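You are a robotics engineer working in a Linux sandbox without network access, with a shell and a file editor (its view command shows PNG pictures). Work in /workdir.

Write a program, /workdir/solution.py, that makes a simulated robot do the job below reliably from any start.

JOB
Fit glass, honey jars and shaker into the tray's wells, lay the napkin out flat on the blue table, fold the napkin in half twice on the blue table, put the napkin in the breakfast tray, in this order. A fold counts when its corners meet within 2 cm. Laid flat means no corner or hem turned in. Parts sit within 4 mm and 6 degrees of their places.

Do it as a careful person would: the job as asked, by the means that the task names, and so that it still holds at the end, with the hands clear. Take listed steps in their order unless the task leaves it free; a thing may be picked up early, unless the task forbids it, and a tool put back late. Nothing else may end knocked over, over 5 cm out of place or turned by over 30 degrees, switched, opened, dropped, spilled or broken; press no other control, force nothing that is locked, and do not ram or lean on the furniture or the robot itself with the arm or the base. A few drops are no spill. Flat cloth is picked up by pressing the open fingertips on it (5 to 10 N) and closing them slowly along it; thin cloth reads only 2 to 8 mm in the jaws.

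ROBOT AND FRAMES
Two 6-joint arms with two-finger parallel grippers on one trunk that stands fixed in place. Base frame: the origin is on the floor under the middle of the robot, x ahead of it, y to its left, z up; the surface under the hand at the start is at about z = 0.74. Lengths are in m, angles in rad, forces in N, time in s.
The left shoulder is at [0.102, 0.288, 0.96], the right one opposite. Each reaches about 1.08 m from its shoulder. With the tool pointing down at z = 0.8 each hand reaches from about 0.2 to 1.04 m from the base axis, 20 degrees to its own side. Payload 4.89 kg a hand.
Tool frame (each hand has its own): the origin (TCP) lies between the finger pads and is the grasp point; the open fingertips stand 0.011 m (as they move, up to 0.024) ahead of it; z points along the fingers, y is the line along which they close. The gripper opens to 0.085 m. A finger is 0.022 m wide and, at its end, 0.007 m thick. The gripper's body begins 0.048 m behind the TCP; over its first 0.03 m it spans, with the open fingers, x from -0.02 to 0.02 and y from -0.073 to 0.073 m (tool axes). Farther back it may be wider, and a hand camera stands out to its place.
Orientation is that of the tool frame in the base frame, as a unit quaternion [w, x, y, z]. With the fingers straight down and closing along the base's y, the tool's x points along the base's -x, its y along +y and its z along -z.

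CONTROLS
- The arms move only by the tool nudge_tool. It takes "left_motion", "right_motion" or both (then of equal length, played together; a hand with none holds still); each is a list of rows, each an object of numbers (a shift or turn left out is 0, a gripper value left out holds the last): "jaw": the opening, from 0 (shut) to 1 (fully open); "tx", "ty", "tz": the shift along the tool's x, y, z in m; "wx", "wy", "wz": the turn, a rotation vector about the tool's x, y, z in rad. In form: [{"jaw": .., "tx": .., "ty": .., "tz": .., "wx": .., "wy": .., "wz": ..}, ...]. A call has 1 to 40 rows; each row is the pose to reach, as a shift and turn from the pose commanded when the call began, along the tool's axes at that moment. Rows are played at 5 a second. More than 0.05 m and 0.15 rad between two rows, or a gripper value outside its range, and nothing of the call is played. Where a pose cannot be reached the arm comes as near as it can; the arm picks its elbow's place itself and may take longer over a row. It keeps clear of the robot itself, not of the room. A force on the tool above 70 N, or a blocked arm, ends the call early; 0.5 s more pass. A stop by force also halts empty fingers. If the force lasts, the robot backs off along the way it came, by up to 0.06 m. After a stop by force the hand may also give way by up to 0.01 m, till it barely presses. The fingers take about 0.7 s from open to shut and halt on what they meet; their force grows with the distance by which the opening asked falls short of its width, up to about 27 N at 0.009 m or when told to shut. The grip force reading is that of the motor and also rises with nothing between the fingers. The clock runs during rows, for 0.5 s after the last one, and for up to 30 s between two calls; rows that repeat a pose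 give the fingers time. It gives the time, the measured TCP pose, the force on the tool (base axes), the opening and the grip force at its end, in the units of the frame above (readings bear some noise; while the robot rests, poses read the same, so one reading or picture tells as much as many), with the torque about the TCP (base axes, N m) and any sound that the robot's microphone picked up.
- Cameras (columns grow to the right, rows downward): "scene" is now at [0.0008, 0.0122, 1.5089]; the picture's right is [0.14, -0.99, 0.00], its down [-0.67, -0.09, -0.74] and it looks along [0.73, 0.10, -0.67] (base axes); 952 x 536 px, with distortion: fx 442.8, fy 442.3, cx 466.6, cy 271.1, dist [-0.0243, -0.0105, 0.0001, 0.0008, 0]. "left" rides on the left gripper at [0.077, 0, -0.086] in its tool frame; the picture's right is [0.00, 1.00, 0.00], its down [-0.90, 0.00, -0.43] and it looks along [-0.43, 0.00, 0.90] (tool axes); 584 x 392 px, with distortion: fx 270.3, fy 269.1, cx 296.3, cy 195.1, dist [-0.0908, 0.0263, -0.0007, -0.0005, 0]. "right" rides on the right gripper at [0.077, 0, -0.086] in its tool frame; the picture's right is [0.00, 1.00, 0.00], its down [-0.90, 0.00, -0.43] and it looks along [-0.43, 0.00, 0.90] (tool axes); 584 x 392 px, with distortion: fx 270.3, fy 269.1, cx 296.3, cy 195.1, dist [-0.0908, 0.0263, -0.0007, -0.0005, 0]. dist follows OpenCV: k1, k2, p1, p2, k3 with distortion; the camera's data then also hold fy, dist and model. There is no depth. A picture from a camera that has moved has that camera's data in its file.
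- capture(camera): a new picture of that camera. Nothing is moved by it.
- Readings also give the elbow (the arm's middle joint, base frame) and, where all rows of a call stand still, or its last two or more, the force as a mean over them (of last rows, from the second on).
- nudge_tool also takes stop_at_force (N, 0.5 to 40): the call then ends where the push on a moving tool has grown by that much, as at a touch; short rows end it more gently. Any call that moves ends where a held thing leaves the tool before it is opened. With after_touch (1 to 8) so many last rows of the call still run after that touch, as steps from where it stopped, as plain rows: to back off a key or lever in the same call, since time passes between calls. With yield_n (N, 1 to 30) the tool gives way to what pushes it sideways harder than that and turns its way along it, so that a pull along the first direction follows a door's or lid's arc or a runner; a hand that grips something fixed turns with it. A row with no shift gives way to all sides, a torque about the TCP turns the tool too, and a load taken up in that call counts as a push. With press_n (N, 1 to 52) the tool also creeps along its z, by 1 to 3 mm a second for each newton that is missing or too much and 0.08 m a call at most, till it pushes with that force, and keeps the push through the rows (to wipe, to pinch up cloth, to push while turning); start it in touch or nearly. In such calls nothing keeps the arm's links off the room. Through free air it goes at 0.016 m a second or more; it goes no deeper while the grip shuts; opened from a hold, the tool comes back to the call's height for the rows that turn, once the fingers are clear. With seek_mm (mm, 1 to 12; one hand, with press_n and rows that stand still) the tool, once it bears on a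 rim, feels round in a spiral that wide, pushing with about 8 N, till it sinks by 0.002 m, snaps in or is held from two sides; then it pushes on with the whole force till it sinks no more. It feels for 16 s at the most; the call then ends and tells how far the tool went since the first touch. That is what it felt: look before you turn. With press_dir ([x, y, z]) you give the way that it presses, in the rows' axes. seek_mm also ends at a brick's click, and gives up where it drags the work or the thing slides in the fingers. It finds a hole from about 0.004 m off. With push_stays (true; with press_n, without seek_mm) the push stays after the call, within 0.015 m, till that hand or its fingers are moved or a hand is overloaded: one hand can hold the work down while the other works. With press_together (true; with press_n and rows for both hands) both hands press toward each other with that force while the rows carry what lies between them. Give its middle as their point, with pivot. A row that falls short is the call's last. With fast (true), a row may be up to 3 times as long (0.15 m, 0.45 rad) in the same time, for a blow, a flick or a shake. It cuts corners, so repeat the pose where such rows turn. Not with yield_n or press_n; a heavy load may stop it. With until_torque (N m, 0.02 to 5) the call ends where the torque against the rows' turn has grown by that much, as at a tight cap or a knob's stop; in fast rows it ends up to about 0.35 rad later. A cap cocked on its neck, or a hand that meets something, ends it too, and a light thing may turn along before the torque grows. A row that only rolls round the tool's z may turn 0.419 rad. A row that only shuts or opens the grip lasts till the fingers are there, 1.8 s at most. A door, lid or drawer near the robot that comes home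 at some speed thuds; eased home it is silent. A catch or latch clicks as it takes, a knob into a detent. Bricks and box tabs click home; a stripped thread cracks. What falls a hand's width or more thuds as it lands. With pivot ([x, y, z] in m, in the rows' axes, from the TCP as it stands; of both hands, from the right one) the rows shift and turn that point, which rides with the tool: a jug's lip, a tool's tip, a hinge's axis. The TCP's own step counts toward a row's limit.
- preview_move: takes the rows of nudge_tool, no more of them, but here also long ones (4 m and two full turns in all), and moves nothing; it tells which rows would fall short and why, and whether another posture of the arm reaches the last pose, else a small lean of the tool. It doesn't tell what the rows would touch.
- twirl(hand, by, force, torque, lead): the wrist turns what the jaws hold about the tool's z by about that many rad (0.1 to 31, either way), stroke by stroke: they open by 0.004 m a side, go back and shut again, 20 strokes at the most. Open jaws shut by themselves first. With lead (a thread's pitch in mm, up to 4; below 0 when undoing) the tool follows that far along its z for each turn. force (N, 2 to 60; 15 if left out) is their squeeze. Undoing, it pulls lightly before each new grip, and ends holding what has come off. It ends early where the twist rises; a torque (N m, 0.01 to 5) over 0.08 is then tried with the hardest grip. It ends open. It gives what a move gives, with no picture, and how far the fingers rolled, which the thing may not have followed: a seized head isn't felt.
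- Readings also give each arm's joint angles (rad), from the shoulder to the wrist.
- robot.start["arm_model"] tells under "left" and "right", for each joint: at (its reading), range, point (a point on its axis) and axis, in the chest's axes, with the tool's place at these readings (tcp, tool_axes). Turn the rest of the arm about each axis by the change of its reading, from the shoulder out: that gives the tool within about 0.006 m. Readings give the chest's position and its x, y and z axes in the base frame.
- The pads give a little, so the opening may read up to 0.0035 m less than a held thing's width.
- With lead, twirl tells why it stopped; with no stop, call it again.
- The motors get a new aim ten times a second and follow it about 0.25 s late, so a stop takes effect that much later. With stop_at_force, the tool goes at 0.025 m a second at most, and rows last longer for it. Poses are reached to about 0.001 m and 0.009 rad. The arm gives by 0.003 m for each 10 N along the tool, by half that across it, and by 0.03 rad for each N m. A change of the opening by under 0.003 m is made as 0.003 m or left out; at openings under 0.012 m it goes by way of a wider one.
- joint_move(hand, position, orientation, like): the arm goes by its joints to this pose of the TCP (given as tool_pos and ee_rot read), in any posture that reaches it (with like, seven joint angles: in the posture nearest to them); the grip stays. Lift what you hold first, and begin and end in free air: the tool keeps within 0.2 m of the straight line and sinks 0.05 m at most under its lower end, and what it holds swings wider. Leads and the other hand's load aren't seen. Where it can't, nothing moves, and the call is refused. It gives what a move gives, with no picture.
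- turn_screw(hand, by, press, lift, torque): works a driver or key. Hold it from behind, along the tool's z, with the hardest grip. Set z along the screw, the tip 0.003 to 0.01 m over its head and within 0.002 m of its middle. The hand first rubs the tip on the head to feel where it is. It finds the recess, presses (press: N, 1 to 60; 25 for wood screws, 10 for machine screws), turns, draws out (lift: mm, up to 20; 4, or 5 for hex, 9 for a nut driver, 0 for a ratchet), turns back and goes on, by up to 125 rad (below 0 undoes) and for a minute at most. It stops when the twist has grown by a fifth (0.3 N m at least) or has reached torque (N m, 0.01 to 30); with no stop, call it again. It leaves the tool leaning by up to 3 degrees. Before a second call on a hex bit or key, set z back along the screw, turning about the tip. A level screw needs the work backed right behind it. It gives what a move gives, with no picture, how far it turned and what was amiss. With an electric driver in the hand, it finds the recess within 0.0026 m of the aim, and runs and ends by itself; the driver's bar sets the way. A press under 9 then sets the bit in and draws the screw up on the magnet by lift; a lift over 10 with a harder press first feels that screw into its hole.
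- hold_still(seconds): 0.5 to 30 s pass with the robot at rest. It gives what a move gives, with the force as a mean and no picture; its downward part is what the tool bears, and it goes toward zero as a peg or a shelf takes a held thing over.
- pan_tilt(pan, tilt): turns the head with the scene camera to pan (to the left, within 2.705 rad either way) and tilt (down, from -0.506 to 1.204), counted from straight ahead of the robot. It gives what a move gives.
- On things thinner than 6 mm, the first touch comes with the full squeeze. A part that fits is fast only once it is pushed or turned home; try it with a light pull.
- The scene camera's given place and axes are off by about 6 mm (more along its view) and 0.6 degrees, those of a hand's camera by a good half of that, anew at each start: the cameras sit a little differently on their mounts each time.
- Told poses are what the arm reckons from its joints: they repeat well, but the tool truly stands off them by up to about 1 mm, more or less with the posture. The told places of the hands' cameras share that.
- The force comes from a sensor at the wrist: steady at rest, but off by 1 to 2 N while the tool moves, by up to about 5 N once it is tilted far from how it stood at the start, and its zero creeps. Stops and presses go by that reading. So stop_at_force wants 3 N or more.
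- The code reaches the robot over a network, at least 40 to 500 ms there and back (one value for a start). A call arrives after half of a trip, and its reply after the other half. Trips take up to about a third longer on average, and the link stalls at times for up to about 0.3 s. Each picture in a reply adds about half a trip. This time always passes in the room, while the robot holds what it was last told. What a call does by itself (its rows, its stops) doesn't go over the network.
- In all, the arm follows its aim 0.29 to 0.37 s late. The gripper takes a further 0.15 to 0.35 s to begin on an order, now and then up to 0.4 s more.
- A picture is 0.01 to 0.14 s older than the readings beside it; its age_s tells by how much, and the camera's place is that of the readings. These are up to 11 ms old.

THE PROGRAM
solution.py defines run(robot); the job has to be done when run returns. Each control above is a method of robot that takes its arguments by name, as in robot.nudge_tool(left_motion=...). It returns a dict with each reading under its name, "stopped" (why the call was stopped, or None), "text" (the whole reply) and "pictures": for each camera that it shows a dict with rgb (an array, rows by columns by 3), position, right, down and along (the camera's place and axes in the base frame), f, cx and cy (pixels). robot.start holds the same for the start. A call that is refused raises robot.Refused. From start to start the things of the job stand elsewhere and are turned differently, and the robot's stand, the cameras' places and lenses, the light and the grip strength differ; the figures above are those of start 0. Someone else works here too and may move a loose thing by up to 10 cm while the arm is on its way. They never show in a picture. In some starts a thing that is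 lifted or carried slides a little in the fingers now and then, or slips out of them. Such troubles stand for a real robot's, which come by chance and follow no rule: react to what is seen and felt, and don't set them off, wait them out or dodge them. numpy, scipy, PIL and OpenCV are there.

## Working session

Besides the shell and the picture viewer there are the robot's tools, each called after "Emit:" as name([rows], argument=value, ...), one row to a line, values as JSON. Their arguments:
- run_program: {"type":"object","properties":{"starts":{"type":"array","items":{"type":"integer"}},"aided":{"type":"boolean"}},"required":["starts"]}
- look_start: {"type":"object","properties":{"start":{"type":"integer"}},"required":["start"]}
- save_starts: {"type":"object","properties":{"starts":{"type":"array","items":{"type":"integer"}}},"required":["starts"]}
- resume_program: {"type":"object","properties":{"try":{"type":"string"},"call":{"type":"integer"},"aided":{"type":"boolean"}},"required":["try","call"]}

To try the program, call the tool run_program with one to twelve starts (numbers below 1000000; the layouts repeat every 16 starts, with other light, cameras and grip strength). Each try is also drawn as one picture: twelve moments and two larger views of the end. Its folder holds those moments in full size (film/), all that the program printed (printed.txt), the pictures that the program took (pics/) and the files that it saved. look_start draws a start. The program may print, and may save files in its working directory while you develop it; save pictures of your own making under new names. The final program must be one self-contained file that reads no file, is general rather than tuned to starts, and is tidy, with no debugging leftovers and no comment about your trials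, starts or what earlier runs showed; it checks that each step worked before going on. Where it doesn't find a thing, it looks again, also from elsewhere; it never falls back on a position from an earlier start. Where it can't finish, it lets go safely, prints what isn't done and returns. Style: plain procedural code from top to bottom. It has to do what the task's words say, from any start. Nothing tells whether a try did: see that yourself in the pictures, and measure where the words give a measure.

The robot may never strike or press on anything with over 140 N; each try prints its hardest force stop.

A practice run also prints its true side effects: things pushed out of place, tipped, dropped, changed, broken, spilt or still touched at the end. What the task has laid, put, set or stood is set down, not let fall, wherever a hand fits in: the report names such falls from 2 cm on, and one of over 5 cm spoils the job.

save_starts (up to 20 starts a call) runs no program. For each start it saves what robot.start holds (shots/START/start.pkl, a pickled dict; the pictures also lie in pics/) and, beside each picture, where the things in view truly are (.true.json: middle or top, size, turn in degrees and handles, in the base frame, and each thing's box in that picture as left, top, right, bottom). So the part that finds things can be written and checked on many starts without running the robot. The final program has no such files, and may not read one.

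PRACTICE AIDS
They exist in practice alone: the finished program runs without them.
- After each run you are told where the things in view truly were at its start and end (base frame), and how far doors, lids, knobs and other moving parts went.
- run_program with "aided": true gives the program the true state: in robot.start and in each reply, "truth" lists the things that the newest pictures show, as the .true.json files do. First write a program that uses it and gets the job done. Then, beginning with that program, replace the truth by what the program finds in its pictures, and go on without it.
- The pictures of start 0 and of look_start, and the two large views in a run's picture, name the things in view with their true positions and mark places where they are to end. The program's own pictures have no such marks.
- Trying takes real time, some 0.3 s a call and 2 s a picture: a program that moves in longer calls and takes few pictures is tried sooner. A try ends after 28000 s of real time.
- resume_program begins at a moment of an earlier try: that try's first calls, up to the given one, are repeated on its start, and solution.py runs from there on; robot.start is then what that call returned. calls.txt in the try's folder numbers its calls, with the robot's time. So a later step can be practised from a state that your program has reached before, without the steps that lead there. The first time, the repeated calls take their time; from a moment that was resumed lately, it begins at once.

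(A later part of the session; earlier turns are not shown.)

```bash
cd /workdir && cat src/10_core.py src/20_tray.py
```

```text
"""Sets a breakfast tray: glass, jars and shaker into the wells, then the napkin is spread, folded twice and laid in."""
from itertools import product
from types import SimpleNamespace

import cv2
import numpy as np
from scipy.ndimage import gaussian_filter1d, map_coordinates, maximum_filter1d
from scipy.optimize import least_squares
from scipy.spatial.transform import Rotation

SIDE = {'left': 1, 'right': -1}
FULL_OPEN = 0.085
UP = np.array([0.0, 0.0, 1.0])

W = SimpleNamespace()  # the robot, its newest readings and all that has been measured


class GiveUp(Exception):
    """A step that cannot be finished."""


# ---------------------------------------------------------------- geometry

def turn(x=0.0, y=0.0, z=0.0):
    return Rotation.from_rotvec([x, y, z]).as_matrix()


def wrap(angle):
    return (angle + np.pi) % (2 * np.pi) - np.pi


def unit(v):
    return np.asarray(v, float) / (np.linalg.norm(v, axis=-1, keepdims=True) + 1e-12)


def direction(angle):
    return np.stack([np.cos(angle), np.sin(angle)], -1)


def bearing(v):
    return np.arctan2(v[1], v[0])


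def above(xy, height):
    """The point or points this high over the table."""
    xy = np.asarray(xy, float)[..., :2]
    return np.concatenate([xy, np.broadcast_to(W.table_z + np.asarray(height), xy.shape[:-1])[..., None]], -1)


def attitude(heading, lean=0.0, bank=0.0):
    """Fingers down, the camera's side toward heading; lean swings the fingers that way, bank to its left."""
    return turn(z=heading) @ turn(bank, -lean) @ np.diag([1.0, -1.0, -1.0])


def attitude_angles(R):
    x, y, z, w = Rotation.from_matrix(R @ np.diag([1.0, -1.0, -1.0])).as_quat()
    heading = 2 * np.arctan2(z, w)
    swing = Rotation.from_matrix(turn(z=-heading) @ R @ np.diag([1.0, -1.0, -1.0])).as_rotvec()
    return np.array([heading, -swing[1], swing[0]])


def arm_posture(hand, p, R):
    """For a tool pose: bearing of the arm's plane, the forearm's far end, and the roll of the last joint."""
    wrist = p - 0.242 * R[:, 2] - W.shoulder[hand]
    across = max(np.hypot(*wrist[:2]), 0.14)
    plane = bearing(wrist) + SIDE[hand] * np.arcsin(0.134 / across)
    sideways = np.array([-np.sin(plane), np.cos(plane), 0.0])
    link = unit(np.cross(sideways, R[:, 2]))
    forearm_end = W.shoulder[hand] + wrist + 0.1 * link + SIDE[hand] * 0.134 * sideways
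    return plane, forearm_end, np.arctan2(np.cross(link, R[:, 0]) @ R[:, 2], link @ R[:, 0])


def stretch(hand, p, R):
    """How near the arm is to its full length: 1 is the limit."""
    return np.linalg.norm(arm_posture(hand, np.asarray(p, float), R)[1] - W.shoulder[hand]) / 0.805


def within_reach(hand, p, R, limit=0.99):
    """The place, drawn toward the shoulder as far as the arm needs it in this attitude."""
    p = np.array(p, float)
    while stretch(hand, p, R) > limit:
        p[:2] -= 0.003 * unit(p[:2] - W.shoulder[hand][:2])
    return p


def way_round(hand):
    """1 if the hand is rolled so that it can head to the left of its arm's plane, -1 if to the right."""
    return 1 if arm_posture(hand, *pose(hand))[2] > 0 else -1


def reachable(hand, p, R):
    """Whether the arm gets there with its forearm high, or else no more than a little beyond the table's side."""
    _, forearm_end, roll = arm_posture(hand, np.asarray(p, float), R)
    beside = max(forearm_end[1] - W.table[1, 1], W.table[0, 1] - 0.2 - forearm_end[1])
    return stretch(hand, p, R) < 1 and abs(roll) < 2.97 and (beside < 0.06 or forearm_end[2] > W.table_z + 0.33)


# ---------------------------------------------------------------- moving

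def pose(hand):
    w, x, y, z = W.now[hand + '_ee_rot']
    return np.array(W.now[hand + '_tool_pos']), Rotation.from_quat([x, y, z, w]).as_matrix()


def width(hand):
    return W.now[hand + '_width']


def play(paths, **options):
    """Plays rows of (position, attitude, opening or None) for each hand; returns why it was stopped, if it was."""
    count, first = len(next(iter(paths.values()))), 0
    while first < count:
        last, motions = min(count, first + 40), {}
        for hand, path in paths.items():
            p0, R0 = path[first - 1][:2] if first else pose(hand)
            motions[hand] = []
            for k in range(first, last):
                p, R, opening = path[k]
                swing = Rotation.from_matrix(R0.T @ R).as_rotvec()
                if np.linalg.norm(swing) > 2.9:
                    last = k
                    break
                row = dict(zip(('tx', 'ty', 'tz', 'wx', 'wy', 'wz'), map(float, (*(R0.T @ (p - p0)), *swing))))
                if opening is not None:
                    row['jaw'] = float(np.clip(opening / FULL_OPEN, 0, 1))
                motions[hand].append(row)
        W.now.update(W.robot.nudge_tool(**{h + '_motion': m[:last - first] for h, m in motions.items()}, **options))
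        if W.now['stopped']:
            return W.now['stopped']
        first = last
        if 'press_n' not in options and any(np.linalg.norm(pose(h)[0] - path[first - 1][0]) > 0.012 for h, path in paths.items()):
            return 'fell short'
    return None


def unwound(hand, p, R):
    """Attitude angles with the heading taken inside the range that the last joint can roll through."""
    angles = attitude_angles(R)
    plane, _, roll = arm_posture(hand, p, R)
    middle = plane + np.pi - roll
    angles[0] = middle + wrap(angles[0] - middle)
    return angles


def rows_between(hand, start, goal, count):
    """Rows from one pose to another, bent toward the shoulder where the arm would be too short on the way."""
    a0, a1, rows = unwound(hand, *start[:2]), unwound(hand, *goal[:2]), []
    limit = max(1.0, stretch(hand, *start[:2]), stretch(hand, *goal[:2])) + 1e-6
    for t in np.arange(1, count + 1) / count:
        R = attitude(*(a0 + (a1 - a0) * t))
        rows.append((within_reach(hand, start[0] + (goal[0] - start[0]) * t, R, limit), R, goal[2] if len(goal) > 2 else None))
    return rows


def move(step=0.042, stop=None, **routes):
    """Takes each named hand through its list of (position, attitude[, opening]); both keep time with each other."""
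    routes = {hand: route if isinstance(route, list) else [route] for hand, route in routes.items()}
    paths, here = {hand: [] for hand in routes}, {hand: pose(hand) for hand in routes}
    for leg in zip(*routes.values()):
        goals, count = dict(zip(routes, leg)), 1
        for hand, goal in goals.items():
            swing = unwound(hand, *goal[:2]) - unwound(hand, *here[hand][:2])
            count = int(np.ceil(max(count, np.linalg.norm(goal[0] - here[hand][0]) / step, np.linalg.norm(swing) / 0.14)))
        for hand, goal in goals.items():
            places = [here[hand][0]] + [row[0] for row in rows_between(hand, here[hand], goal, count)]
            count *= 2 if np.linalg.norm(np.diff(places, axis=0), axis=1).max() > 0.048 else 1
        for hand, goal in goals.items():
            paths[hand] += rows_between(hand, here[hand], goal, count)
        here = goals
    return play(paths, **({'stop_at_force': stop} if stop else {}))


def roll_over(hand, side):
    """Rolls the hand round, close to the body, if it is to head to the other side of its arm."""
    if way_round(hand) != side:
        p = above([0.55, 0.3 * SIDE[hand]], 0.28)
        plane = arm_posture(hand, p, attitude(0.0))[0]
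        move(**{hand: [(p, attitude(plane - 0.8 * side)), (p, attitude(plane + 0.8 * side))]})


def set_jaws(**openings):
    return play({hand: [(*pose(hand), opening)] for hand, opening in openings.items()})


def rise(hands, by):
    return move(**{hand: (pose(hand)[0] + by * UP, pose(hand)[1]) for hand in hands})


# ---------------------------------------------------------------- cameras

def take_picture(camera):
    return prepare(W.robot.capture(camera=camera)['pictures'][camera], camera)


def prepare(picture, camera):
    """Adds the feature images, and for a hand camera the part of the picture that the gripper leaves free."""
    rgb = cv2.GaussianBlur(picture['rgb'].astype(np.float32), (0, 0), 0.8) * W.gain[camera] + 6
    view = SimpleNamespace(
        camera=camera, rgb=rgb, colour=np.log(rgb), light=np.log(rgb.sum(2)), pallor=np.log(rgb.min(2)),
        warmth=(rgb[..., 0] - rgb[..., 2]) / (rgb[..., 0] + rgb[..., 2]),
        told_at=np.array(picture['position']), told_axes=np.array([picture[k] for k in ('right', 'down', 'along')]).T,
        focal=np.array([picture['f'], picture.get('fy', picture['f'])]), centre=np.array([picture['cx'], picture['cy']]),
        dist=np.array(picture.get('dist', np.zeros(5))), free=np.ones(rgb.shape[:2], np.uint8))
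    remount(view, W.mount[camera])
    if camera in SIDE:
        view.tool = pose(camera)
        for box in gripper_boxes(width(camera)):
            corners = np.array(np.meshgrid(*box)).reshape(3, -1).T @ view.tool[1].T + view.tool[0]
            cv2.fillConvexPoly(view.free, cv2.convexHull(project(view, corners).astype(np.int32)), 0)
        view.free = cv2.erode(view.free, np.ones((7, 7), np.uint8))
    return view


def balance_colours(camera):
    """Sets the camera's colour gains so that the blue table always looks the same."""
    W.gain[camera] = np.ones(3, np.float32)
    view = take_picture(camera)
    bluest = view.rgb[view.warmth < min(-0.08, 0.7 * np.percentile(view.warmth, 3))] - 6
    if len(bluest) > 5000:
        gain = np.array([0.48, 0.74, 1.0]) / np.median(bluest, 0)
        W.gain[camera] = np.clip(gain / gain.mean(), 0.75, 1.33).astype(np.float32)


def fingertip(opening):
    """How far the fingertips stand ahead of the TCP."""
    return np.interp(opening, [0, 0.02, 0.04, 0.06, FULL_OPEN], [0.0245, 0.0245, 0.023, 0.0195, 0.011])


def gripper_boxes(opening):
    """The gripper as boxes of (x, y, z) ranges in the tool frame."""
    tip, half = fingertip(opening), opening / 2
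    boxes = [((-0.02, 0.02), (-0.025, 0.025), (-0.07, -0.058))]
    for s in (1, -1):
        boxes += [((-0.011, 0.011), (s * half, s * (half + 0.007)), (tip - 0.039, tip)),
                  ((-0.009, 0.009), (s * half, s * (half + 0.014)), (tip - 0.039, tip - 0.011)),
                  ((-0.014, 0.014), (s * half, s * (half + 0.032)), (tip - 0.056, tip - 0.04)),
                  ((-0.02, 0.02), (s * min(half, 0.032), s * (half + 0.02)), (-0.07, tip - 0.044)),
                  ((-0.014, 0.014), (s * half, s * 0.075), (-0.07, tip - 0.056))]
    return boxes


def remount(view, mount):
    """Applies a correction of the camera's place: a shift and a turn in its own axes."""
    view.at = view.told_at + view.told_axes @ mount[:3]
    view.axes = view.told_axes @ turn(*mount[3:6])
    return view


def project(view, points):
    local = (np.asarray(points, float) - view.at) @ view.axes
    x, y = np.moveaxis(local[..., :2] / np.maximum(local[..., 2:], 1e-3), -1, 0)
    k1, k2, p1, p2, k3 = view.dist
    r2 = np.minimum(x * x + y * y, 2.5)
    radial = 1 + r2 * (k1 + r2 * (k2 + r2 * k3))
    bent = [x * radial + 2 * p1 * x * y + p2 * (r2 + 2 * x * x), y * radial + p1 * (r2 + 2 * y * y) + 2 * p2 * x * y]
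    return np.clip(view.centre + view.focal * np.stack(bent, -1), -5000, 5000)


def sample(image, pixels, outside=0.0):
    return map_coordinates(image, [pixels[..., 1], pixels[..., 0]], order=1, cval=outside)


def grid(low, high, cell):
    return np.stack(np.meshgrid(np.arange(low[0], high[0], cell), np.arange(low[1], high[1], cell), indexing='ij'), -1)


def edge_strength(view, image, pixels, normal):
    """How much the feature grows across each pixel; for a colour image, how much the colour changes."""
    steps = [sample(layer, pixels + 0.7 * normal, np.nan) - sample(layer, pixels - 0.7 * normal, np.nan)
             for layer in np.moveaxis(np.atleast_3d(image), 2, 0)]
    strength = steps[0] if len(steps) == 1 else np.sqrt(np.mean(np.square(steps), 0))
    return np.nan_to_num(strength) * (sample(view.free, pixels) > 0.99)


def fit_edges(model, guess, spread, reaches, contrast=0.035):
    """Fits a model to the edges in its pictures.

    model(x) lists curves as (view, feature image, points, the same points shifted to where the feature is higher).
    Returns the parameters and, for each curve, how many of its points lie on an edge and how many are in sight.
    """
    guess, spread = np.array(guess, float), np.array(spread, float)
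    x = guess.copy()
    for reach in reaches:
        found = []
        for view, image, points, shifted in model(x):
            pixels = project(view, points)
            along = unit(np.gradient(pixels, axis=0))
            normal = np.stack([along[:, 1], -along[:, 0]], -1)
            normal *= np.sign(((project(view, shifted) - pixels) * normal).sum(1))[:, None]
            offsets = np.arange(-reach, reach + 0.01, 0.5)
            line = pixels[:, None] + offsets[:, None] * normal[:, None]
            slope = edge_strength(view, image, line, normal[:, None])
            best = np.clip(slope.argmax(1), 1, len(offsets) - 2)
            before, peak, after = (slope[np.arange(len(best)), best + k] for k in (-1, 0, 1))
            offset = offsets[best] + 0.25 * np.clip((after - before) / np.maximum(2 * peak - before - after, 1e-6), -2, 2)
            in_sight = sample(view.free, pixels) > 0.99
            found.append((pixels + offset[:, None] * normal, normal, in_sight & (peak > contrast), in_sight))

        def misses(x):
            return [((project(view, points) - edge) * normal).sum(1)[good]
                    for (view, _, points, _), (edge, normal, good, _) in zip(model(x), found)]

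        x = least_squares(lambda x: np.concatenate([0.3 * (x - guess) / spread, *misses(x)]), x, x_scale=spread,
                          loss='cauchy', f_scale=max(0.6, reach / 5), max_nfev=8).x
    return x, np.array([(abs(m) < 1.2).sum() for m in misses(x)]), np.array([f[3].sum() for f in found])


def edge_line(view, image, start, end, higher, count=24):
    points = np.linspace(start, end, count)
    return view, image, points, points + 1e-3 * np.asarray(higher)


def edge_ring(view, image, centre, radius, outward, axes=np.eye(3), arc=(0, 2 * np.pi), count=40):
    spokes = direction(np.linspace(*arc, count, endpoint=False)) @ axes[:, :2].T
    return view, image, centre + radius * spokes, centre + (radius + 1e-3 * outward) * spokes


def calibrate_on_fingers(hand):
    """Finds where the hand's camera really sits from the pale sides of the open finger pads."""
    view = take_picture(hand)
    view.free[:] = 1
    p, R = view.tool
    inner = width(hand) / 2 + 0.0019

    def model(mount):
        remount(view, np.r_[mount, 0, 0, 0])
        curves = []
        for s in (1, -1):
            a, b = s * inner, s * (inner + 0.0051)
            for start, end, higher, count in (((a, 0.004), (a, -0.026), (s, 0), 24), ((b, -0.005), (b, -0.026), (-s, 0), 16),
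                                              ((a + s * 0.001, -0.028), (b - s * 0.001, -0.028), (0, 1), 8)):
                curves.append(edge_line(view, view.light, p + R @ [0.011, *start], p + R @ [0.011, *end], R @ [0, *higher], count))
        return curves

    def contrast(mount):
        return sum((sample(view.light, project(view, 2 * shifted - points)) - sample(view.light, project(view, 3 * points - 2 * shifted))).mean()
                   for _, _, points, shifted in model(mount))

    shifts = np.arange(-0.009, 0.0091, 0.0015)
    guess = max(([x, y, z] for x in shifts for y in shifts for z in shifts), key=contrast)
    mount, on_edge, total = fit_edges(model, guess, [0.004] * 3, (4, 2))
    if on_edge.sum() > 0.6 * total.sum():
        W.mount[hand] = np.r_[mount, 0, 0, 0]


# ---------------------------------------------------------------- table and tray

TRAY_SIZE, TRAY_RIM, TRAY_WALL, TRAY_FLOOR = np.array([0.332, 0.26]), 0.03, 0.008, 0.006
WELL_ROW, WELL_TOP = 0.12, 0.0235
WELLS = (('glass', -0.0862, 0.029), ('honey jar', -0.0191, 0.022), ('honey jar', 0.042, 0.022), ('shaker', 0.097, 0.016))


def is_blue(view):
    return (view.warmth < -0.12) & (view.rgb[..., 2] > 1.08 * view.rgb[..., 1])


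def is_yellow(view):
    return (view.rgb[..., 1] > 1.75 * view.rgb[..., 2]) & (view.rgb[..., 0] > 0.92 * view.rgb[..., 1]) & (view.rgb[..., 1] > 0.66 * view.rgb[..., 0])


def seen_from_above(view, image, cells, height=0.0):
    """The image as a map over the given table cells, 0 where the camera does not see."""
    return sample(image.astype(np.float32) * view.free, project(view, above(cells, height)))


def find_table(view):
    """Near and far corner of the blue table top."""
    cells = grid((0.35, -0.9), (1.5, 1.0), 0.005)
    blue = cv2.morphologyEx((seen_from_above(view, is_blue(view) & (view.warmth < -0.22), cells) > 0.5).astype(np.uint8), cv2.MORPH_OPEN, np.ones((3, 3)))
    count, labels, stats, _ = cv2.connectedComponentsWithStats(blue)
    if count < 2 or stats[1:, 4].max() < 4000:
        return None
    top = labels == 1 + stats[1:, 4].argmax()
    xs, ys = cells[top.sum(1) > 50, 0, 0], cells[0, top.sum(0) > 16, 1]
    return np.array([[xs[0], ys[0]], [xs[-1], ys[-1]]])


def on_table(xy, margin=0.0):
    return ((xy[..., :2] > W.table[0] + margin) & (xy[..., :2] < W.table[1] - margin)).all(-1)


def spot_tray(view):
    """Rough (x, y, turn) of the tray: the rectangle that holds most wood and has most blue round it."""
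    cells = grid(W.table[0] - 0.05, W.table[1] + 0.05, 0.005)
    wood = seen_from_above(view, (view.warmth > 0.05) & ~is_yellow(view), cells, 0.025) * on_table(cells, -0.02)
    evidence = (wood - seen_from_above(view, is_blue(view), cells, 0.025)).astype(np.float32)
    offsets, best = grid((-0.25, -0.25), (0.251, 0.251), 0.005), (0.0, None)
    for yaw in np.radians(np.arange(-45, 46, 2.5)):
        beyond = (abs(offsets @ turn(z=yaw)[:2, :2]) - TRAY_SIZE / 2).max(-1)
        score = cv2.filter2D(evidence, -1, (beyond < 0) - 1.0 * ((beyond > 0) & (beyond < 0.02)), borderType=cv2.BORDER_CONSTANT)
        if score.max() > best[0]:
            best = score.max(), np.r_[cells.reshape(-1, 2)[score.argmax()], yaw]
    return best[1] if best[0] * 0.005 ** 2 > 0.4 * TRAY_SIZE.prod() else None


def tray_point(tray, along, across):
    return tray[:2] + turn(z=tray[2])[:2, :2] @ [along, across]


def in_tray_axes(xy):
    return (xy[..., :2] - W.tray[:2]) @ turn(z=W.tray[2])[:2, :2]


def tray_curves(view, tray, wells):
    """The tray's outline and the rims of the given wells."""
    curves, axes = [], turn(z=tray[2])
    for k, s in ((0, 1), (0, -1), (1, 1), (1, -1)):
        outward, half = s * axes[:, k], 0.45 * TRAY_SIZE[1 - k] * axes[:, 1 - k]
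        middle = above(tray[:2], 0.0) + outward * TRAY_SIZE[k] / 2
        middle[2] += TRAY_RIM * ((view.told_at - middle) @ outward < 0)
        curves.append(edge_line(view, view.warmth, middle - half, middle + half, -outward, 32))
    for k in wells:
        curves.append(edge_ring(view, view.light, above(tray_point(tray, WELL_ROW, WELLS[k][1]), WELL_TOP), WELLS[k][2], 1))
    return curves


def fit_tray(view, guess, reaches=(8, 4, 2)):
    """The tray's (x, y, turn) to a fraction of a millimetre, or None if it is not near the guess."""
    empty = [k for k in range(len(WELLS)) if k not in W.filled]
    tray, on_edge, in_sight = fit_edges(lambda x: tray_curves(view, x, empty), guess, [0.02, 0.02, 0.1], reaches)
    fits = on_edge[:2].sum() >= 12 and on_edge[2:].sum() >= 25 and on_edge.sum() > 0.5 * in_sight.sum()
    return tray if fits else None


def viewpoint(hand, xy, height, lean=0.6, heading=None):
    """The tool pose that has the hand's camera this high over xy, or as near as the arm reaches."""
    if heading is None:
        plane = arm_posture(hand, above(xy, height), attitude(bearing(xy - W.shoulder[hand][:2]), lean))[0]
        heading = plane + 0.3 * way_round(hand)
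    R = attitude(heading, lean)
    return within_reach(hand, above(xy, height) - R @ [0.077, 0, -0.086], R), R, FULL_OPEN


def view_from(hand, *place, **how):
    move(**{hand: viewpoint(hand, *place, **how)})
    return take_picture(hand)


def find_tray():
    """Looks for the tray with the head, then measures it with the left hand's camera."""
    for attempt in range(3):
        rough = spot_tray(take_picture('scene'))
        centre = rough[:2] if rough is not None else W.table.mean(0) + [0, 0.3 - 0.2 * attempt]
        view = view_from('left', centre + [-0.03 - 0.03 * attempt, 0.0], 0.34 + 0.02 * attempt)
        rough = spot_tray(view)
        tray = None if rough is None else fit_tray(view, rough)
        if tray is not None:
            W.tray = tray
            return view
    raise GiveUp('the tray was not found')


def calibrate_on_tray():
    """Finds the left camera's tilt on its mount, and the table's height, from views of the tray from different sides."""
    pads = np.array([0.0, 0.028, 0.095])

    def mount(tilt):
        return np.r_[W.mount['left'][:3] + pads - turn(*tilt) @ pads, tilt]

    def model(x):
        W.table_z = x[6]
        return [curve for view in views for curve in tray_curves(remount(view, mount(x[:3])), x[3:6], range(len(WELLS)))]

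    for _ in range(3):
        rough = spot_tray(take_picture('scene'))
        centre = rough[:2] if rough is not None else W.table.mean(0)
        views = [view_from('left', centre + [-0.15, 0.0], 0.33, lean=0.0, heading=np.pi + 0.3), find_tray()]
        views.append(view_from('left', tray_point(W.tray, 0.07, 0.0), 0.2))
        guess = np.r_[0, 0, 0, W.tray, W.table_z]
        x, on_edge, in_sight = fit_edges(model, guess, [0.004] * 3 + [0.02, 0.02, 0.1, 0.005], (8, 4, 2, 2))
        if (on_edge.reshape(len(views), -1).sum(1) > 0.5 * in_sight.reshape(len(views), -1).sum(1)).all():
            W.mount['left'], W.tray, W.table_z = mount(x[:3]), x[3:6], x[6]
            return
        W.table_z = guess[6]
    raise GiveUp('the tray could not be measured')


def shift_tray(by):
    """Draws the tray toward the robot, or pushes it back, with the open fingertips against its near wall."""
    way, before = np.sign(by), W.tray[0]
    touch = (TRAY_WALL - TRAY_SIZE[0]) / 2 - way * (TRAY_WALL / 2 + 0.011)

    def station(along, height):
        return (*tips_at(tray_point(W.tray, touch + along, 0.0), height, attitude(np.pi + W.tray[2]), FULL_OPEN), FULL_OPEN)

    if not (move(left=[station(-0.012 * way, 0.16), station(-0.012 * way, 0.05)]) or move(left=station(-0.012 * way, 0.017), stop=6)):
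        move(left=station(by, 0.017), step=0.005, stop=25)
        move(left=(pose('left')[0] - [0.008 * way, 0, 0], pose('left')[1]))
    rise(['left'], 0.15)
    find_tray()
    W.tray_drawn += before - W.tray[0]
```

```bash
cd /workdir && cat src/30_items.py src/40_outline.py src/50_handling.py
```

```text
# ---------------------------------------------------------------- glass, jars and shaker

# radius, height, and the height at which the thing is held
SHAPE = {'glass': (0.029, 0.085, 0.064), 'honey jar': (0.021, 0.06, 0.05), 'shaker': (0.015, 0.067, 0.052)}
# the round edge of the top: radius, upper and lower height
TOP_EDGE = {'glass': (0.0295, 0.085, 0.085), 'honey jar': (0.0198, 0.06, 0.056), 'shaker': (0.015, 0.059, 0.054)}
LEAST_RESPONSE = {'glass': 0.045, 'honey jar': 0.09, 'shaker': 0.16}


def well_place(k):
    return tray_point(W.tray, WELL_ROW, WELLS[k][1])


def waiting_place(k):
    """A place on the tray's open floor, in front of the well."""
    return tray_point(W.tray, WELL_ROW - 0.078, np.clip(WELLS[k][1], -0.07, 0.07))


def likeness(view, kind, cells):
    """For each table cell, how much the picture looks like this kind of thing standing there."""
    radius, height, _ = SHAPE[kind]
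    spokes = direction(np.arange(12) * np.pi / 6)
    facing = unit(view.at[:2] - cells) @ spokes.T

    def ring(image, r, heights):
        pixels = project(view, above(cells[:, None] + r * spokes, heights))
        return np.where(sample(view.free, pixels) > 0.99, sample(image, pixels), np.nan)

    def share(values, part, unseen):
        return np.quantile(np.nan_to_num(values, nan=unseen), part, axis=1)

    if kind == 'honey jar':
        lid = np.c_[ring(view.light, 0.006, height), ring(view.light, 0.015, height)]
        round_it = ring(view.light, radius + 0.005, height - 0.016 * (facing > 0))
        return share(round_it, 0.35, 0) - share(lid, 0.8, 9) - 3 * abs(share(ring(view.warmth, 0.01, height), 0.5, 9))
    pale_top = height if kind == 'glass' else 0.8 * height
    inside = np.concatenate([ring(view.pallor, 0.7 * radius, part * pale_top) for part in (0.3, 0.6, 0.9)], 1)
    round_it = ring(view.pallor, radius + 0.005, height * np.clip(0.5 - 2 * facing, 0, 1))
    tint = np.maximum(abs(share(ring(view.warmth, 0.5 * radius, 0.7 * height), 0.5, 9)) - (0.3 if kind == 'glass' else 0.12), 0)
    return share(inside, 0.25, 0) - share(round_it, 0.65, 9) - 4 * tint


def top_response(view, kind, feet, axes):
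    """How clearly the picture shows the round edge of the top, and the shaker's holes, for each of these feet."""
    radius, upper, lower = TOP_EDGE[kind]
    spokes = direction(np.arange(36) * np.pi / 18) @ axes[:, :2].T
    shows_side = spokes @ (view.at - feet.mean(0)) > radius
    points = feet[:, None] + radius * spokes + np.where(shows_side, lower, upper)[:, None] * axes[:, 2]
    pixels = project(view, points)
    inward = unit(project(view, points - 0.001 * spokes) - pixels)
    strength = edge_strength(view, view.pallor if kind == 'glass' else view.colour, pixels, inward)
    response = np.sqrt(np.maximum(strength, 0)).mean(1) ** 2
    if kind != 'shaker':
        return response
    cap = [sample(view.light, project(view, feet[:, None] + r * spokes + SHAPE[kind][1] * axes[:, 2])) for r in (0.0052, 0.003, 0.0074)]
    depth = np.minimum(np.minimum(cap[1], cap[2]), np.roll(cap[0], 3, 1)) - cap[0]
    return 0.3 * response + np.median(depth.reshape(-1, 6, 6), 1).max(1)


def fit_thing(view, kind, foot, sideways, heights=(0.0,), axes=np.eye(3), clarity=1.0):
    """The foot of a thing, searched round a guess; None if its top is not seen there."""
    cell = 0.0008
    for _ in range(3):
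        shifts = np.arange(-sideways, sideways + 1e-6, cell)
        feet = foot + np.stack(np.meshgrid(shifts, shifts, heights), -1).reshape(-1, 3) @ axes.T
        response = top_response(view, kind, feet, axes)
        foot, sideways, cell = feet[response.argmax()], 1.2 * cell, 0.4 * cell
        heights = np.arange(-3, 4) * 2 * cell if len(heights) > 1 else heights
    W.response = response.max()
    return foot if response.max() > clarity * LEAST_RESPONSE[kind] else None


def blank_out(view, kind, foot):
    """Marks the part of the picture that a known thing covers as unseen."""
    rim = foot[:2] + SHAPE[kind][0] * direction(np.arange(16) * np.pi / 8)
    outline = project(view, np.r_[above(rim, 0.0), above(rim, SHAPE[kind][1] + 0.004)])
    cv2.fillConvexPoly(view.free, cv2.convexHull(outline.astype(np.int32)), 0)


def spot_things(view, kinds):
    """Up to one standing thing for each of the kinds, as (kind, foot); those in the wells are left out."""
    cells = grid(*W.table, 0.004).reshape(-1, 2)
    cells = cells[sample(view.free, project(view, above(cells, 0.06))) > 0]
    for k in W.filled:
        blank_out(view, WELLS[k][0], well_place(k))
    found = []
    for kind in ('honey jar', 'glass', 'shaker'):
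        score, wanted = likeness(view, kind, cells), len(found) + kinds.count(kind)
        while len(found) < wanted and score.max() > 0.15:
            xy = cells[score.argmax()]
            score[np.linalg.norm(cells - xy, axis=1) < 0.03] = -1
            foot = above(xy, TRAY_FLOOR * (abs(in_tray_axes(xy)) < TRAY_SIZE / 2).all())
            foot = fit_thing(view, kind, foot, 0.018, clarity=0.5) if kind == 'shaker' else fit_thing(view, kind, foot, 0.008)
            if foot is not None:
                found.append((kind, foot))
                blank_out(view, kind, foot)
    return found


def survey(kind, attempt):
    """Looks for the things that are still out of their wells, from further places as long as some are missing."""
    kinds = [WELLS[k][0] for k in range(len(WELLS)) if k not in W.filled]
    spots = [W.table[0, 0], tray_point(W.tray, 0.0, -0.26)[1]] + np.array([[0.14, 0], [0.24, -0.08], [0.05, 0.02], [0.17, 0.2]])
    W.loose = []
    for spot in np.roll(spots, -attempt, 0):
        view = view_from('left', spot, 0.33)
        for new, foot in spot_things(view, kinds):
            if all(np.linalg.norm(foot[:2] - known[:2]) > 0.025 for _, known in W.loose):
                W.loose.append((new, foot))
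        if all([found for found, _ in W.loose].count(k) >= kinds.count(k) for k in kinds):
            break
    feet = [foot for found, foot in W.loose if found == kind]
    return min(feet, default=None, key=lambda foot: np.linalg.norm(foot[:2] - W.tray[:2]))


def standing_things(but):
    """What stands on the table or in a well, apart from the thing at that place, as (xy, radius, top)."""
    things = [(foot[:2], *SHAPE[kind][:2]) for kind, foot in W.loose if np.linalg.norm(foot[:2] - but[:2]) > 0.025]
    return things + [(well_place(k), SHAPE[WELLS[k][0]][0], SHAPE[WELLS[k][0]][1] + TRAY_FLOOR) for k in W.filled]


def gripper_points(opening):
    return np.concatenate([np.array(np.meshgrid(*[np.linspace(*span, 4) for span in box])).reshape(3, -1).T for box in gripper_boxes(opening)])


def room_for(points, things):
    """The least distance between the points and the standing things."""
    return min([np.maximum(np.linalg.norm(points[..., :2] - xy, axis=-1) - radius, points[..., 2] - W.table_z - top).min()
                for xy, radius, top in things], default=1.0)


def best_heading(p, lean, opening, things, side):
    """The heading of the left hand at p, on one side of its arm, that leaves the fingers most room, and that room."""
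    body, options = gripper_points(opening), []
    for heading in np.arange(-2.0, 2.0, 0.1):
        R = attitude(heading, lean)
        aside = side * (heading - arm_posture('left', p, R)[0])
        if aside > 0.2 and reachable('left', p, R) and reachable('left', p + 0.05 * UP, R):
            options.append((min(room_for(body @ R.T + p, things), 0.011) - 0.002 * aside, heading))
    return max(options, default=(-1.0, 0.0))


def plan_grip(kind, foot, well):
    """The side that the hand heads to, one lean for both ends of the way, and the headings at the thing and at the well."""
    radius, _, held_at = SHAPE[kind]
    plans = []
    for side in (-1, 1):
        for lean in (0.4, 0.47, 0.55, 0.65, 0.75, 0.9, 1.05, 1.2):
            room_here, here = best_heading(foot + held_at * UP, lean, 2 * radius + 0.018, standing_things(foot), side)
            room_there, there = best_heading(above(well_place(well), held_at + TRAY_FLOOR), lean, 2 * radius + 0.005,
                                             standing_things(foot), side)
            plans.append((min(room_here, room_there) - 0.006 * lean + 0.001 * side * way_round('left'), side, lean, here, there))
    if max(plans)[0] < -0.5:
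        raise GiveUp(f'the {kind} or its well is out of reach')
    return max(plans)[1:]


def arm_sweep(start, end):
    """The turn of the left arm about its shoulder that takes its hand from one place to the other."""
    return turn(z=bearing(end[:2] - W.shoulder['left'][:2]) - bearing(start[:2] - W.shoulder['left'][:2]))


def carrying_way(kind, start, end, R):
    """The foot's way as two lists of points: low over the table to the tray's side, and from there over its rim."""
    radius, _, held_at = SHAPE[kind]
    things, rim = standing_things(start), TRAY_RIM + 0.016
    if (abs(in_tray_axes(start)) < TRAY_SIZE / 2).all():
        height = rim if in_tray_axes(start)[0] > WELL_ROW - 0.03 else TRAY_FLOOR + 0.01
        return [], [above(start, height), above(end, height)]
    body = np.r_[gripper_points(2 * radius) @ R.T + held_at * UP, np.c_[radius * direction(np.arange(16) * np.pi / 8), np.zeros(16)]]
    wanted = min(0.012, room_for(body + above(start, 0.009), things) - 0.001)

    def clear(way):
        return all(room_for(point + body @ arm_sweep(start, point).T, things) > wanted
                   for a, b in zip(way, way[1:]) for point in np.linspace(a, b, 14))

    def length(way):
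        return np.linalg.norm(way[0] - start[:2]) + np.linalg.norm(way[1] - way[0]) + 2 * np.linalg.norm(end - way[1])

    gates = [tray_point(W.tray, along, -TRAY_SIZE[1] / 2 - radius - 0.015) for along in np.arange(-0.1, 0.05, 0.024)]
    gates = [gate for gate in gates if clear([above(gate, 0.009), above(gate, rim), above(end, rim)])]
    vias = start[:2] + grid((-0.15, -0.09), (0.1, 0.13), 0.03).reshape(-1, 2)
    ways = [(via, gate) for via in vias for gate in gates
            if on_table(via, 0.04) and via[0] < max(start[0], gate[0]) + 0.001 and in_tray_axes(via)[1] < in_tray_axes(gate)[1]]
    for via, gate in sorted(ways, key=length):
        low = [above(xy, 0.009) for xy in (start, via, gate)]
        if clear(low):
            return low, [above(gate, rim), above(end, rim)]
    height = next(h for h in np.arange(rim, 0.2, 0.008) if h > 0.11 or clear([above(start, h), above(end, h)]))
    return [], [above(start, height), above(end, height)]


def holds(kind):
    return abs(width('left') - 2 * SHAPE[kind][0] + 0.001) < 0.005


def grasp_thing(kind, foot, R):
    """Takes hold of a standing thing; returns its foot, axes and look in the tool frame, or None if it is no longer there."""
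    radius, _, held_at = SHAPE[kind]
    move(left=(above(foot, 0.135), R, 2 * radius + 0.018))
    foot = fit_thing(take_picture('left'), kind, foot, 0.018)
    if foot is None or move(left=(foot + (held_at + 0.04) * UP, R)) or move(left=(foot + held_at * UP, R), stop=6):
        return None
    foot = fit_thing(take_picture('left'), kind, foot, 0.006)
    if foot is None:
        return None
    if np.linalg.norm(foot[:2] - pose('left')[0][:2]) > 0.0015:
        move(left=(foot + held_at * UP, R))
    set_jaws(left=0.0)
    foot = fit_thing(take_picture('left'), kind, foot, 0.004, clarity=0.6)
    if foot is None or not holds(kind):
        return None
    p, R = pose('left')
    return SimpleNamespace(foot=R.T @ (foot - p) * [1, 0, 1], axes=R.T, seen=R.T @ (foot - p))


def foot_in_hand(grip):
    return pose('left')[0] + pose('left')[1] @ grip.foot


def grip_kept(kind, grip, view):
    """Whether the thing is still where it was taken: it has neither slid in the fingers nor left them."""
    p, R = pose('left')
    foot = fit_thing(view, kind, p + R @ grip.seen, 0.005, axes=R @ grip.axes, clarity=0.6)
    dbg('edge kept', kind, None if foot is None else foot - p - R @ grip.seen, W.response)
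    return holds(kind) and foot is not None and np.linalg.norm(foot - p - R @ grip.seen) < 0.0028


def bring_foot(grip, place, R):
    """Moves the held thing's foot to a place, and takes out what the first move leaves over."""
    for _ in range(2):
        if np.linalg.norm(foot_in_hand(grip) - place) > 0.0005 and move(left=(place - R @ grip.foot, R)):
            return False
    return True


def lower_foot(grip, height):
    """Lowers the held thing until it touches; returns the height of its foot."""
    p, R = pose('left')
    move(left=(p + (W.table_z + height - 0.006 - foot_in_hand(grip)[2]) * UP, R), step=0.003, stop=5)
    return foot_in_hand(grip)[2] - W.table_z


def let_go(kind):
    set_jaws(left=max(2 * SHAPE[kind][0], width('left')) + 0.005)
    move(left=(above(pose('left')[0], 0.14), pose('left')[1]))


def carry_to_tray(kind, well, grip, R):
    """Carries the thing to the open floor before its well, where its attitude is R; returns whether the grip held."""
    foot, start = foot_in_hand(grip), pose('left')[1]
    low, high = carrying_way(kind, foot, waiting_place(well), start)
    legs = [[(point, arm_sweep(foot, point) @ start) for point in low], [(high[0], arm_sweep(foot, high[0]) @ start), (high[1], R)]]
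    for leg in filter(None, legs):
        stopped = move(step=0.026, left=[(point - held @ grip.foot, held) for point, held in leg])
        view = take_picture('left')
        if stopped or not grip_kept(kind, grip, view):
            return False
    tray = fit_tray(view, W.tray)
    if tray is not None:
        W.tray = tray
    return tray is not None


def insert_thing(kind, well, grip, R):
    """Puts the held thing into its well; returns whether it went in. If not, it is brought back over the open floor."""
    clear_of_wells = WELL_TOP + 0.012
    move(step=0.026, left=[(above(xy, clear_of_wells) - R @ grip.foot, R) for xy in (foot_in_hand(grip), well_place(well))])
    if bring_foot(grip, above(well_place(well), WELL_TOP + 0.006), R) and grip_kept(kind, grip, take_picture('left')):
        if lower_foot(grip, TRAY_FLOOR) > TRAY_FLOOR + 0.007 and holds(kind):
            play({'left': [(*pose('left'), None)] * 2}, press_n=8, seek_mm=6, press_dir=list(map(float, -pose('left')[1][2])))
            lower_foot(grip, TRAY_FLOOR)
        if foot_in_hand(grip)[2] - W.table_z < TRAY_FLOOR + 0.007:
            return True
    if holds(kind):
        move(step=0.026, left=[(above(xy, clear_of_wells + 0.02) - R @ grip.foot, R) for xy in (foot_in_hand(grip), waiting_place(well))])
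    return False


def sits_in_well(view, well):
    kind, place = WELLS[well][0], above(well_place(well), TRAY_FLOOR)
    foot = fit_thing(view, kind, place, 0.006, np.arange(-0.004, 0.021, 0.004))
    return (foot is not None and np.linalg.norm(foot[:2] - place[:2]) < 0.004 and abs(foot[2] - place[2]) < 0.009
            and likeness(view, kind, foot[None, :2])[0] > 0)


def fit_into_well(well):
    kind = WELLS[well][0]
    for attempt in range(8):
        farthest = max(np.linalg.norm(well_place(k) - W.shoulder['left'][:2]) for k in range(well, len(WELLS)))
        if farthest > 1.02:
            shift_tray(1.005 - farthest)
            continue
        foot = survey(kind, attempt)
        if foot is None:
            continue
        side, lean, here, there = plan_grip(kind, foot, well)
        roll_over('left', side)
        move(left=(above(foot, 0.19), attitude(here, lean)))
        grip, inserted = grasp_thing(kind, foot, attitude(here, lean)), False
        if grip is not None:
            on_flat = in_tray_axes(foot)[0] < WELL_ROW - 0.03 or in_tray_axes(foot)[1] < -TRAY_SIZE[1] / 2
            R = attitude(there, lean)
            inserted = carry_to_tray(kind, well, grip, R) and on_flat and insert_thing(kind, well, grip, R)
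            if not inserted and holds(kind):
                lower_foot(grip, 0.0)
        let_go(kind)
        if not (inserted and sits_in_well(take_picture('left'), well)):
            find_tray()
            if grip is None or not sits_in_well(view_from('left', well_place(well) - [0.03, 0.0], 0.22), well):
                continue
        W.filled.append(well)
        return
    raise GiveUp(f'the {kind} is not in its well')


# ---------------------------------------------------------------- seeing the napkin

NAPKIN_SIDE = 0.372


def cross(a, b):
    return a[..., 0] * b[..., 1] - a[..., 1] * b[..., 0]


def left_of(v):
    return np.stack([-v[..., 1], v[..., 0]], -1)


def napkin_outline(view, height=0.002):
    """The napkin's outline on the table, anticlockwise and a point each millimetre; None if it is not seen."""
    cells = grid(W.table[0] + 0.002, W.table[1], 0.004)
    yellow = cv2.morphologyEx((seen_from_above(view, is_yellow(view), cells, height) > 0.5).astype(np.uint8), cv2.MORPH_OPEN, np.ones((3, 3)))
    count, labels, stats, _ = cv2.connectedComponentsWithStats(yellow)
    if count < 2 or stats[1:, 4].max() < 400:
        return None
    patch = cells[labels == 1 + stats[1:, 4].argmax()]
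    W.napkin = patch.mean(0)
    cells = grid(np.maximum(patch.min(0) - 0.02, W.table[0] + 0.002), patch.max(0) + 0.02, 0.001)
    near_yellow = cv2.dilate(is_yellow(view).astype(np.uint8), np.ones((5, 5)))
    cloth = seen_from_above(view, near_yellow * np.minimum(view.colour[..., 1] - view.colour[..., 2], 0.8), cells, height) > 0.4
    contours = cv2.findContours(cloth.astype(np.uint8), cv2.RETR_EXTERNAL, cv2.CHAIN_APPROX_NONE)[0]
    rim = max(contours, key=cv2.contourArea)[:, 0]
    rim = gaussian_filter1d(cells[rim[:, 1], rim[:, 0]], 1.5, axis=0, mode='wrap')
    rim = rim if area(rim) > 0 else rim[::-1]
    run = np.r_[0, np.cumsum(np.linalg.norm(np.diff(rim, axis=0), axis=1))]
    return np.stack([np.interp(np.arange(0, run[-1], 0.001), run, axis) for axis in rim.T], -1)


def widened(outline, by):
    return outline - by * left_of(unit(np.gradient(outline, axis=0)))


def in_sight(view, points):
    return sample(view.free, project(view, above(points, 0.002))) > 0.99


def measure_front_edge():
    """Measures the table's near edge from over the table, where its front face is hidden."""
    for x in (0.15, 0.12, 0.18):
        move(left=(above(W.table[0] * [1, 0] + [x, 0.05], 0.25), attitude(np.pi, 0.2), FULL_OPEN))
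        view = take_picture('left')
        cells = grid(W.table[0] + [-0.04, 0.05], [W.table[0, 0] + 0.07, W.table[1, 1] - 0.05], 0.001)
        blue = seen_from_above(view, view.warmth < 0, cells) > 0.5
        columns = in_sight(view, cells).all(0) & blue[-20:].all(0) & ~blue[0]
        if columns.sum() > 100:
            W.table[0, 0] = np.median(cells[blue.argmax(0), 0, 0][columns])
            dbg('edge table', W.table[0, 0], columns.sum())
            return
    raise GiveUp("the table's near edge was not found")


def area(outline):
    return cross(outline, np.roll(outline, -1, 0)).sum() / 2


def straight_line(points):
    """A point of the line through the points, its direction from first to last, and how far they stray from it."""
    middle = points.mean(0)
    along = np.linalg.svd(points - middle, full_matrices=False)[2][0]
    along *= np.sign(along @ (points[-1] - points[0]))
    return middle, along, abs(cross(along, points - middle)).max()


def meeting_point(first, second):
    return first[0] + first[1] * cross(second[0] - first[0], second[1]) / cross(first[1], second[1])


def hem_corners(view, outline):
    """The outline's sharp, square and smooth corners, best first.

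    Each has its tip, its place on the outline, the two edges (the way the outline leaves it, and the way back), how far
    the outline follows each of them, and its flaw, which is low for a true corner.
    """
    step = unit(np.roll(outline, -10, 0) - outline)
    bend = np.arctan2(cross(np.roll(step, 10, 0), step), (np.roll(step, 10, 0) * step).sum(1))
    corners = []
    for k in np.flatnonzero((bend > 0.7) & (bend == maximum_filter1d(bend, 21, mode='wrap'))):
        runs = [outline.take(k + s * np.arange(5, 70), 0, mode='wrap') for s in (1, -1)]
        ahead, back = lines = [straight_line(run[:18]) for run in runs]
        if cross(ahead[1], back[1]) < 0.7 or not on_table(outline[k], 0.008):
            continue
        tip = meeting_point(ahead, back)
        inside = tip + grid((0.005, 0.005), (0.022, 0.022), 0.002) @ np.array([ahead[1], back[1]])
        shading = sample(view.colour[..., 0], project(view, above(inside, 0.002))).std()
        flaw = abs(ahead[1] @ back[1]) / 0.25 + np.linalg.norm(outline - tip, axis=1).min() / 0.003 + max(ahead[2], back[2]) / 0.001 + shading / 0.06
        free = [0.005 + 0.001 * np.r_[abs(cross(line[1], run - line[0])) > 0.004, True].argmax() for run, line in zip(runs, lines)]
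        edges = direction(bearing(ahead[1] + back[1]) + np.array([-np.pi / 4, np.pi / 4]))
        corners.append(SimpleNamespace(tip=tip, place=k, edges=edges, free=np.array(free), flaw=flaw))
    return sorted(corners, key=lambda corner: corner.flaw)


def quadrangle(outline):
    """The corners of the four straight sides that fit the outline: near right, far right, far left, near left."""
    box = cv2.boxPoints(cv2.minAreaRect(outline.astype(np.float32) * 1000)).astype(float) / 1000
    box = box[np.argsort([bearing(corner - box.mean(0)) for corner in box])]
    for _ in range(2):
        nearest = [np.linalg.norm(outline - corner, axis=1).argmin() for corner in box]
        sides = []
        for first, last in zip(nearest, np.roll(nearest, -1)):
            length = (last - first) % len(outline)
            sides.append(straight_line(outline.take(first + np.arange(length // 10, 9 * length // 10 + 2), 0, mode='wrap')))
        box = np.array([meeting_point(sides[k - 1], sides[k]) for k in range(4)])
    return box


def misshape(outline, box):
    """How far the outline strays from the four sides, or their corners from it."""
    sides = unit(np.roll(box, -1, 0) - box)
    inside = cross(sides, outline[:, None] - box).min(1)
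    return max(abs(inside).max(), np.linalg.norm(outline[:, None] - box, axis=2).min(0).max() - 0.002)


def side_lengths(box):
    return np.linalg.norm(np.roll(box, -1, 0) - box, axis=1)


# ---------------------------------------------------------------- handling cloth

PLY = 0.00105  # what one thickness of the napkin reads in the jaws


def swung(heading, swing=(0.0, 0.0)):
    """The attitude with this heading whose fingers are swung from the vertical by a vector in the table's plane."""
    return attitude(heading, direction(heading) @ swing, direction(heading + np.pi / 2) @ swing)


def tips_at(xy, height, R, opening=0.0):
    """The tool pose that has the point between the fingertips this high over xy."""
    return above(xy, height) - fingertip(opening) * R[:, 2], R


def come_down(spots, opening, heights):
    """Brings the lowest edge of the fingertips through these heights over each hand's (xy, attitude)."""
    def route(xy, R):
        lowest = 0.011 * abs(R[2, 0]) + (opening / 2 + 0.004) * abs(R[2, 1])
        return [(*tips_at(xy, height + lowest, R, opening), opening) for height in heights]

    return move(**{hand: route(*spot) for hand, spot in spots.items()})


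def press(hands, force, rows):
    """Presses the fingertips down while they go, as one, through rows of (opening, shift along the table, turn)."""
    down = unit(sum(-pose(hand)[1][2] for hand in hands))
    middle = np.mean([p + 0.02 * R[:, 2] for p, R in map(pose, hands)], 0)
    return play({hand: [(middle + np.r_[shift, 0] + turn(z=angle) @ (pose(hand)[0] - middle), turn(z=angle) @ pose(hand)[1], opening)
                        for opening, shift, angle in rows] for hand in hands}, press_n=force, press_dir=list(map(float, down)))


def pinch(hand, xy, R, opening):
    """Presses the open fingertips on the cloth and closes them slowly."""
    come_down({hand: (xy, R)}, opening, (0.05, 0.02, 0.005))
    press([hand], 7, [(gap, (0, 0), 0) for gap in (opening, opening, *np.arange(opening, 0.003, -0.004), 0.0, 0.0)])


def undo_pinch(hand, opening):
    """Smooths the pinched cloth out again."""
    press([hand], 3, [(gap, (0, 0), 0) for gap in (opening / 2, opening, opening)])
    rise([hand], 0.05)


def holds_cloth(hands):
    return all(0.0006 < width(hand) < 0.009 for hand in hands)


def slide_cloth(spots, opening, shift, angle=0.0, level=0.0):
    """Draws and turns the cloth under the fingertips."""
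    come_down(spots, opening, level + np.array([0.1, 0.03, 0.006]))
    count = 3 + int(max(np.linalg.norm(shift) / 0.014, abs(angle) / 0.09))
    press(spots, 6, [(None, part * shift, part * angle) for part in (0, 0, 0, 0, *np.linspace(0, 1, count), 1)])
    rise(spots, 0.08)


def bite_line(R):
    """How far ahead the middle of the fingertips is when they stand just clear of the table's near edge."""
    return W.table[0, 0] - 0.003 - 0.011 * abs(R[0, 0])


def scoop_at_edge(places):
    """Lifts drooping cloth at the table's near edge with the lower finger, then shuts on it; places holds each hand's y and attitude."""
    def route(hand, *stations):
        y, R = places[hand]
        lower, x = -np.sign(R[2, 1]) * R[:, 1], bite_line(R)
        return [(tips_at([x - away, y], height, R, opening)[0] - opening / 2 * lower, R, opening) for away, height, opening in stations]

    if (move(**{hand: route(hand, (0.055, 0.03, 0.06), (0.045, -0.034, 0.06)) for hand in places})
            or move(step=0.012, **{hand: route(hand, (0, -0.034, 0.06), (0, -0.022, 0.06), (0.004, -0.014, 0.06), (0.007, -0.006, 0.06),
                                               (0.007, 0.004, 0.06), (0, 0.002, 0.06)) for hand in places})):
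        return False
    play({hand: route(hand, *[(0, 0.001, opening) for opening in (*np.linspace(0.05, 0.0, 6), 0.0, 0.0)]) for hand in places})
    if not holds_cloth(places):
        set_jaws(**{hand: 0.0 for hand in places})
    return holds_cloth(places)


def release_cloth(hands, opening):
    """Opens the jaws, draws the fingers out along their length and takes the hands up."""
    set_jaws(**{hand: opening for hand in hands})
    backs = {hand: pose(hand)[0] - 0.035 * pose(hand)[1][:, 2] for hand in hands}
    move(**{hand: [(p, pose(hand)[1]), (above(p, max(0.13, p[2] - W.table_z)), pose(hand)[1])] for hand, p in backs.items()})
```

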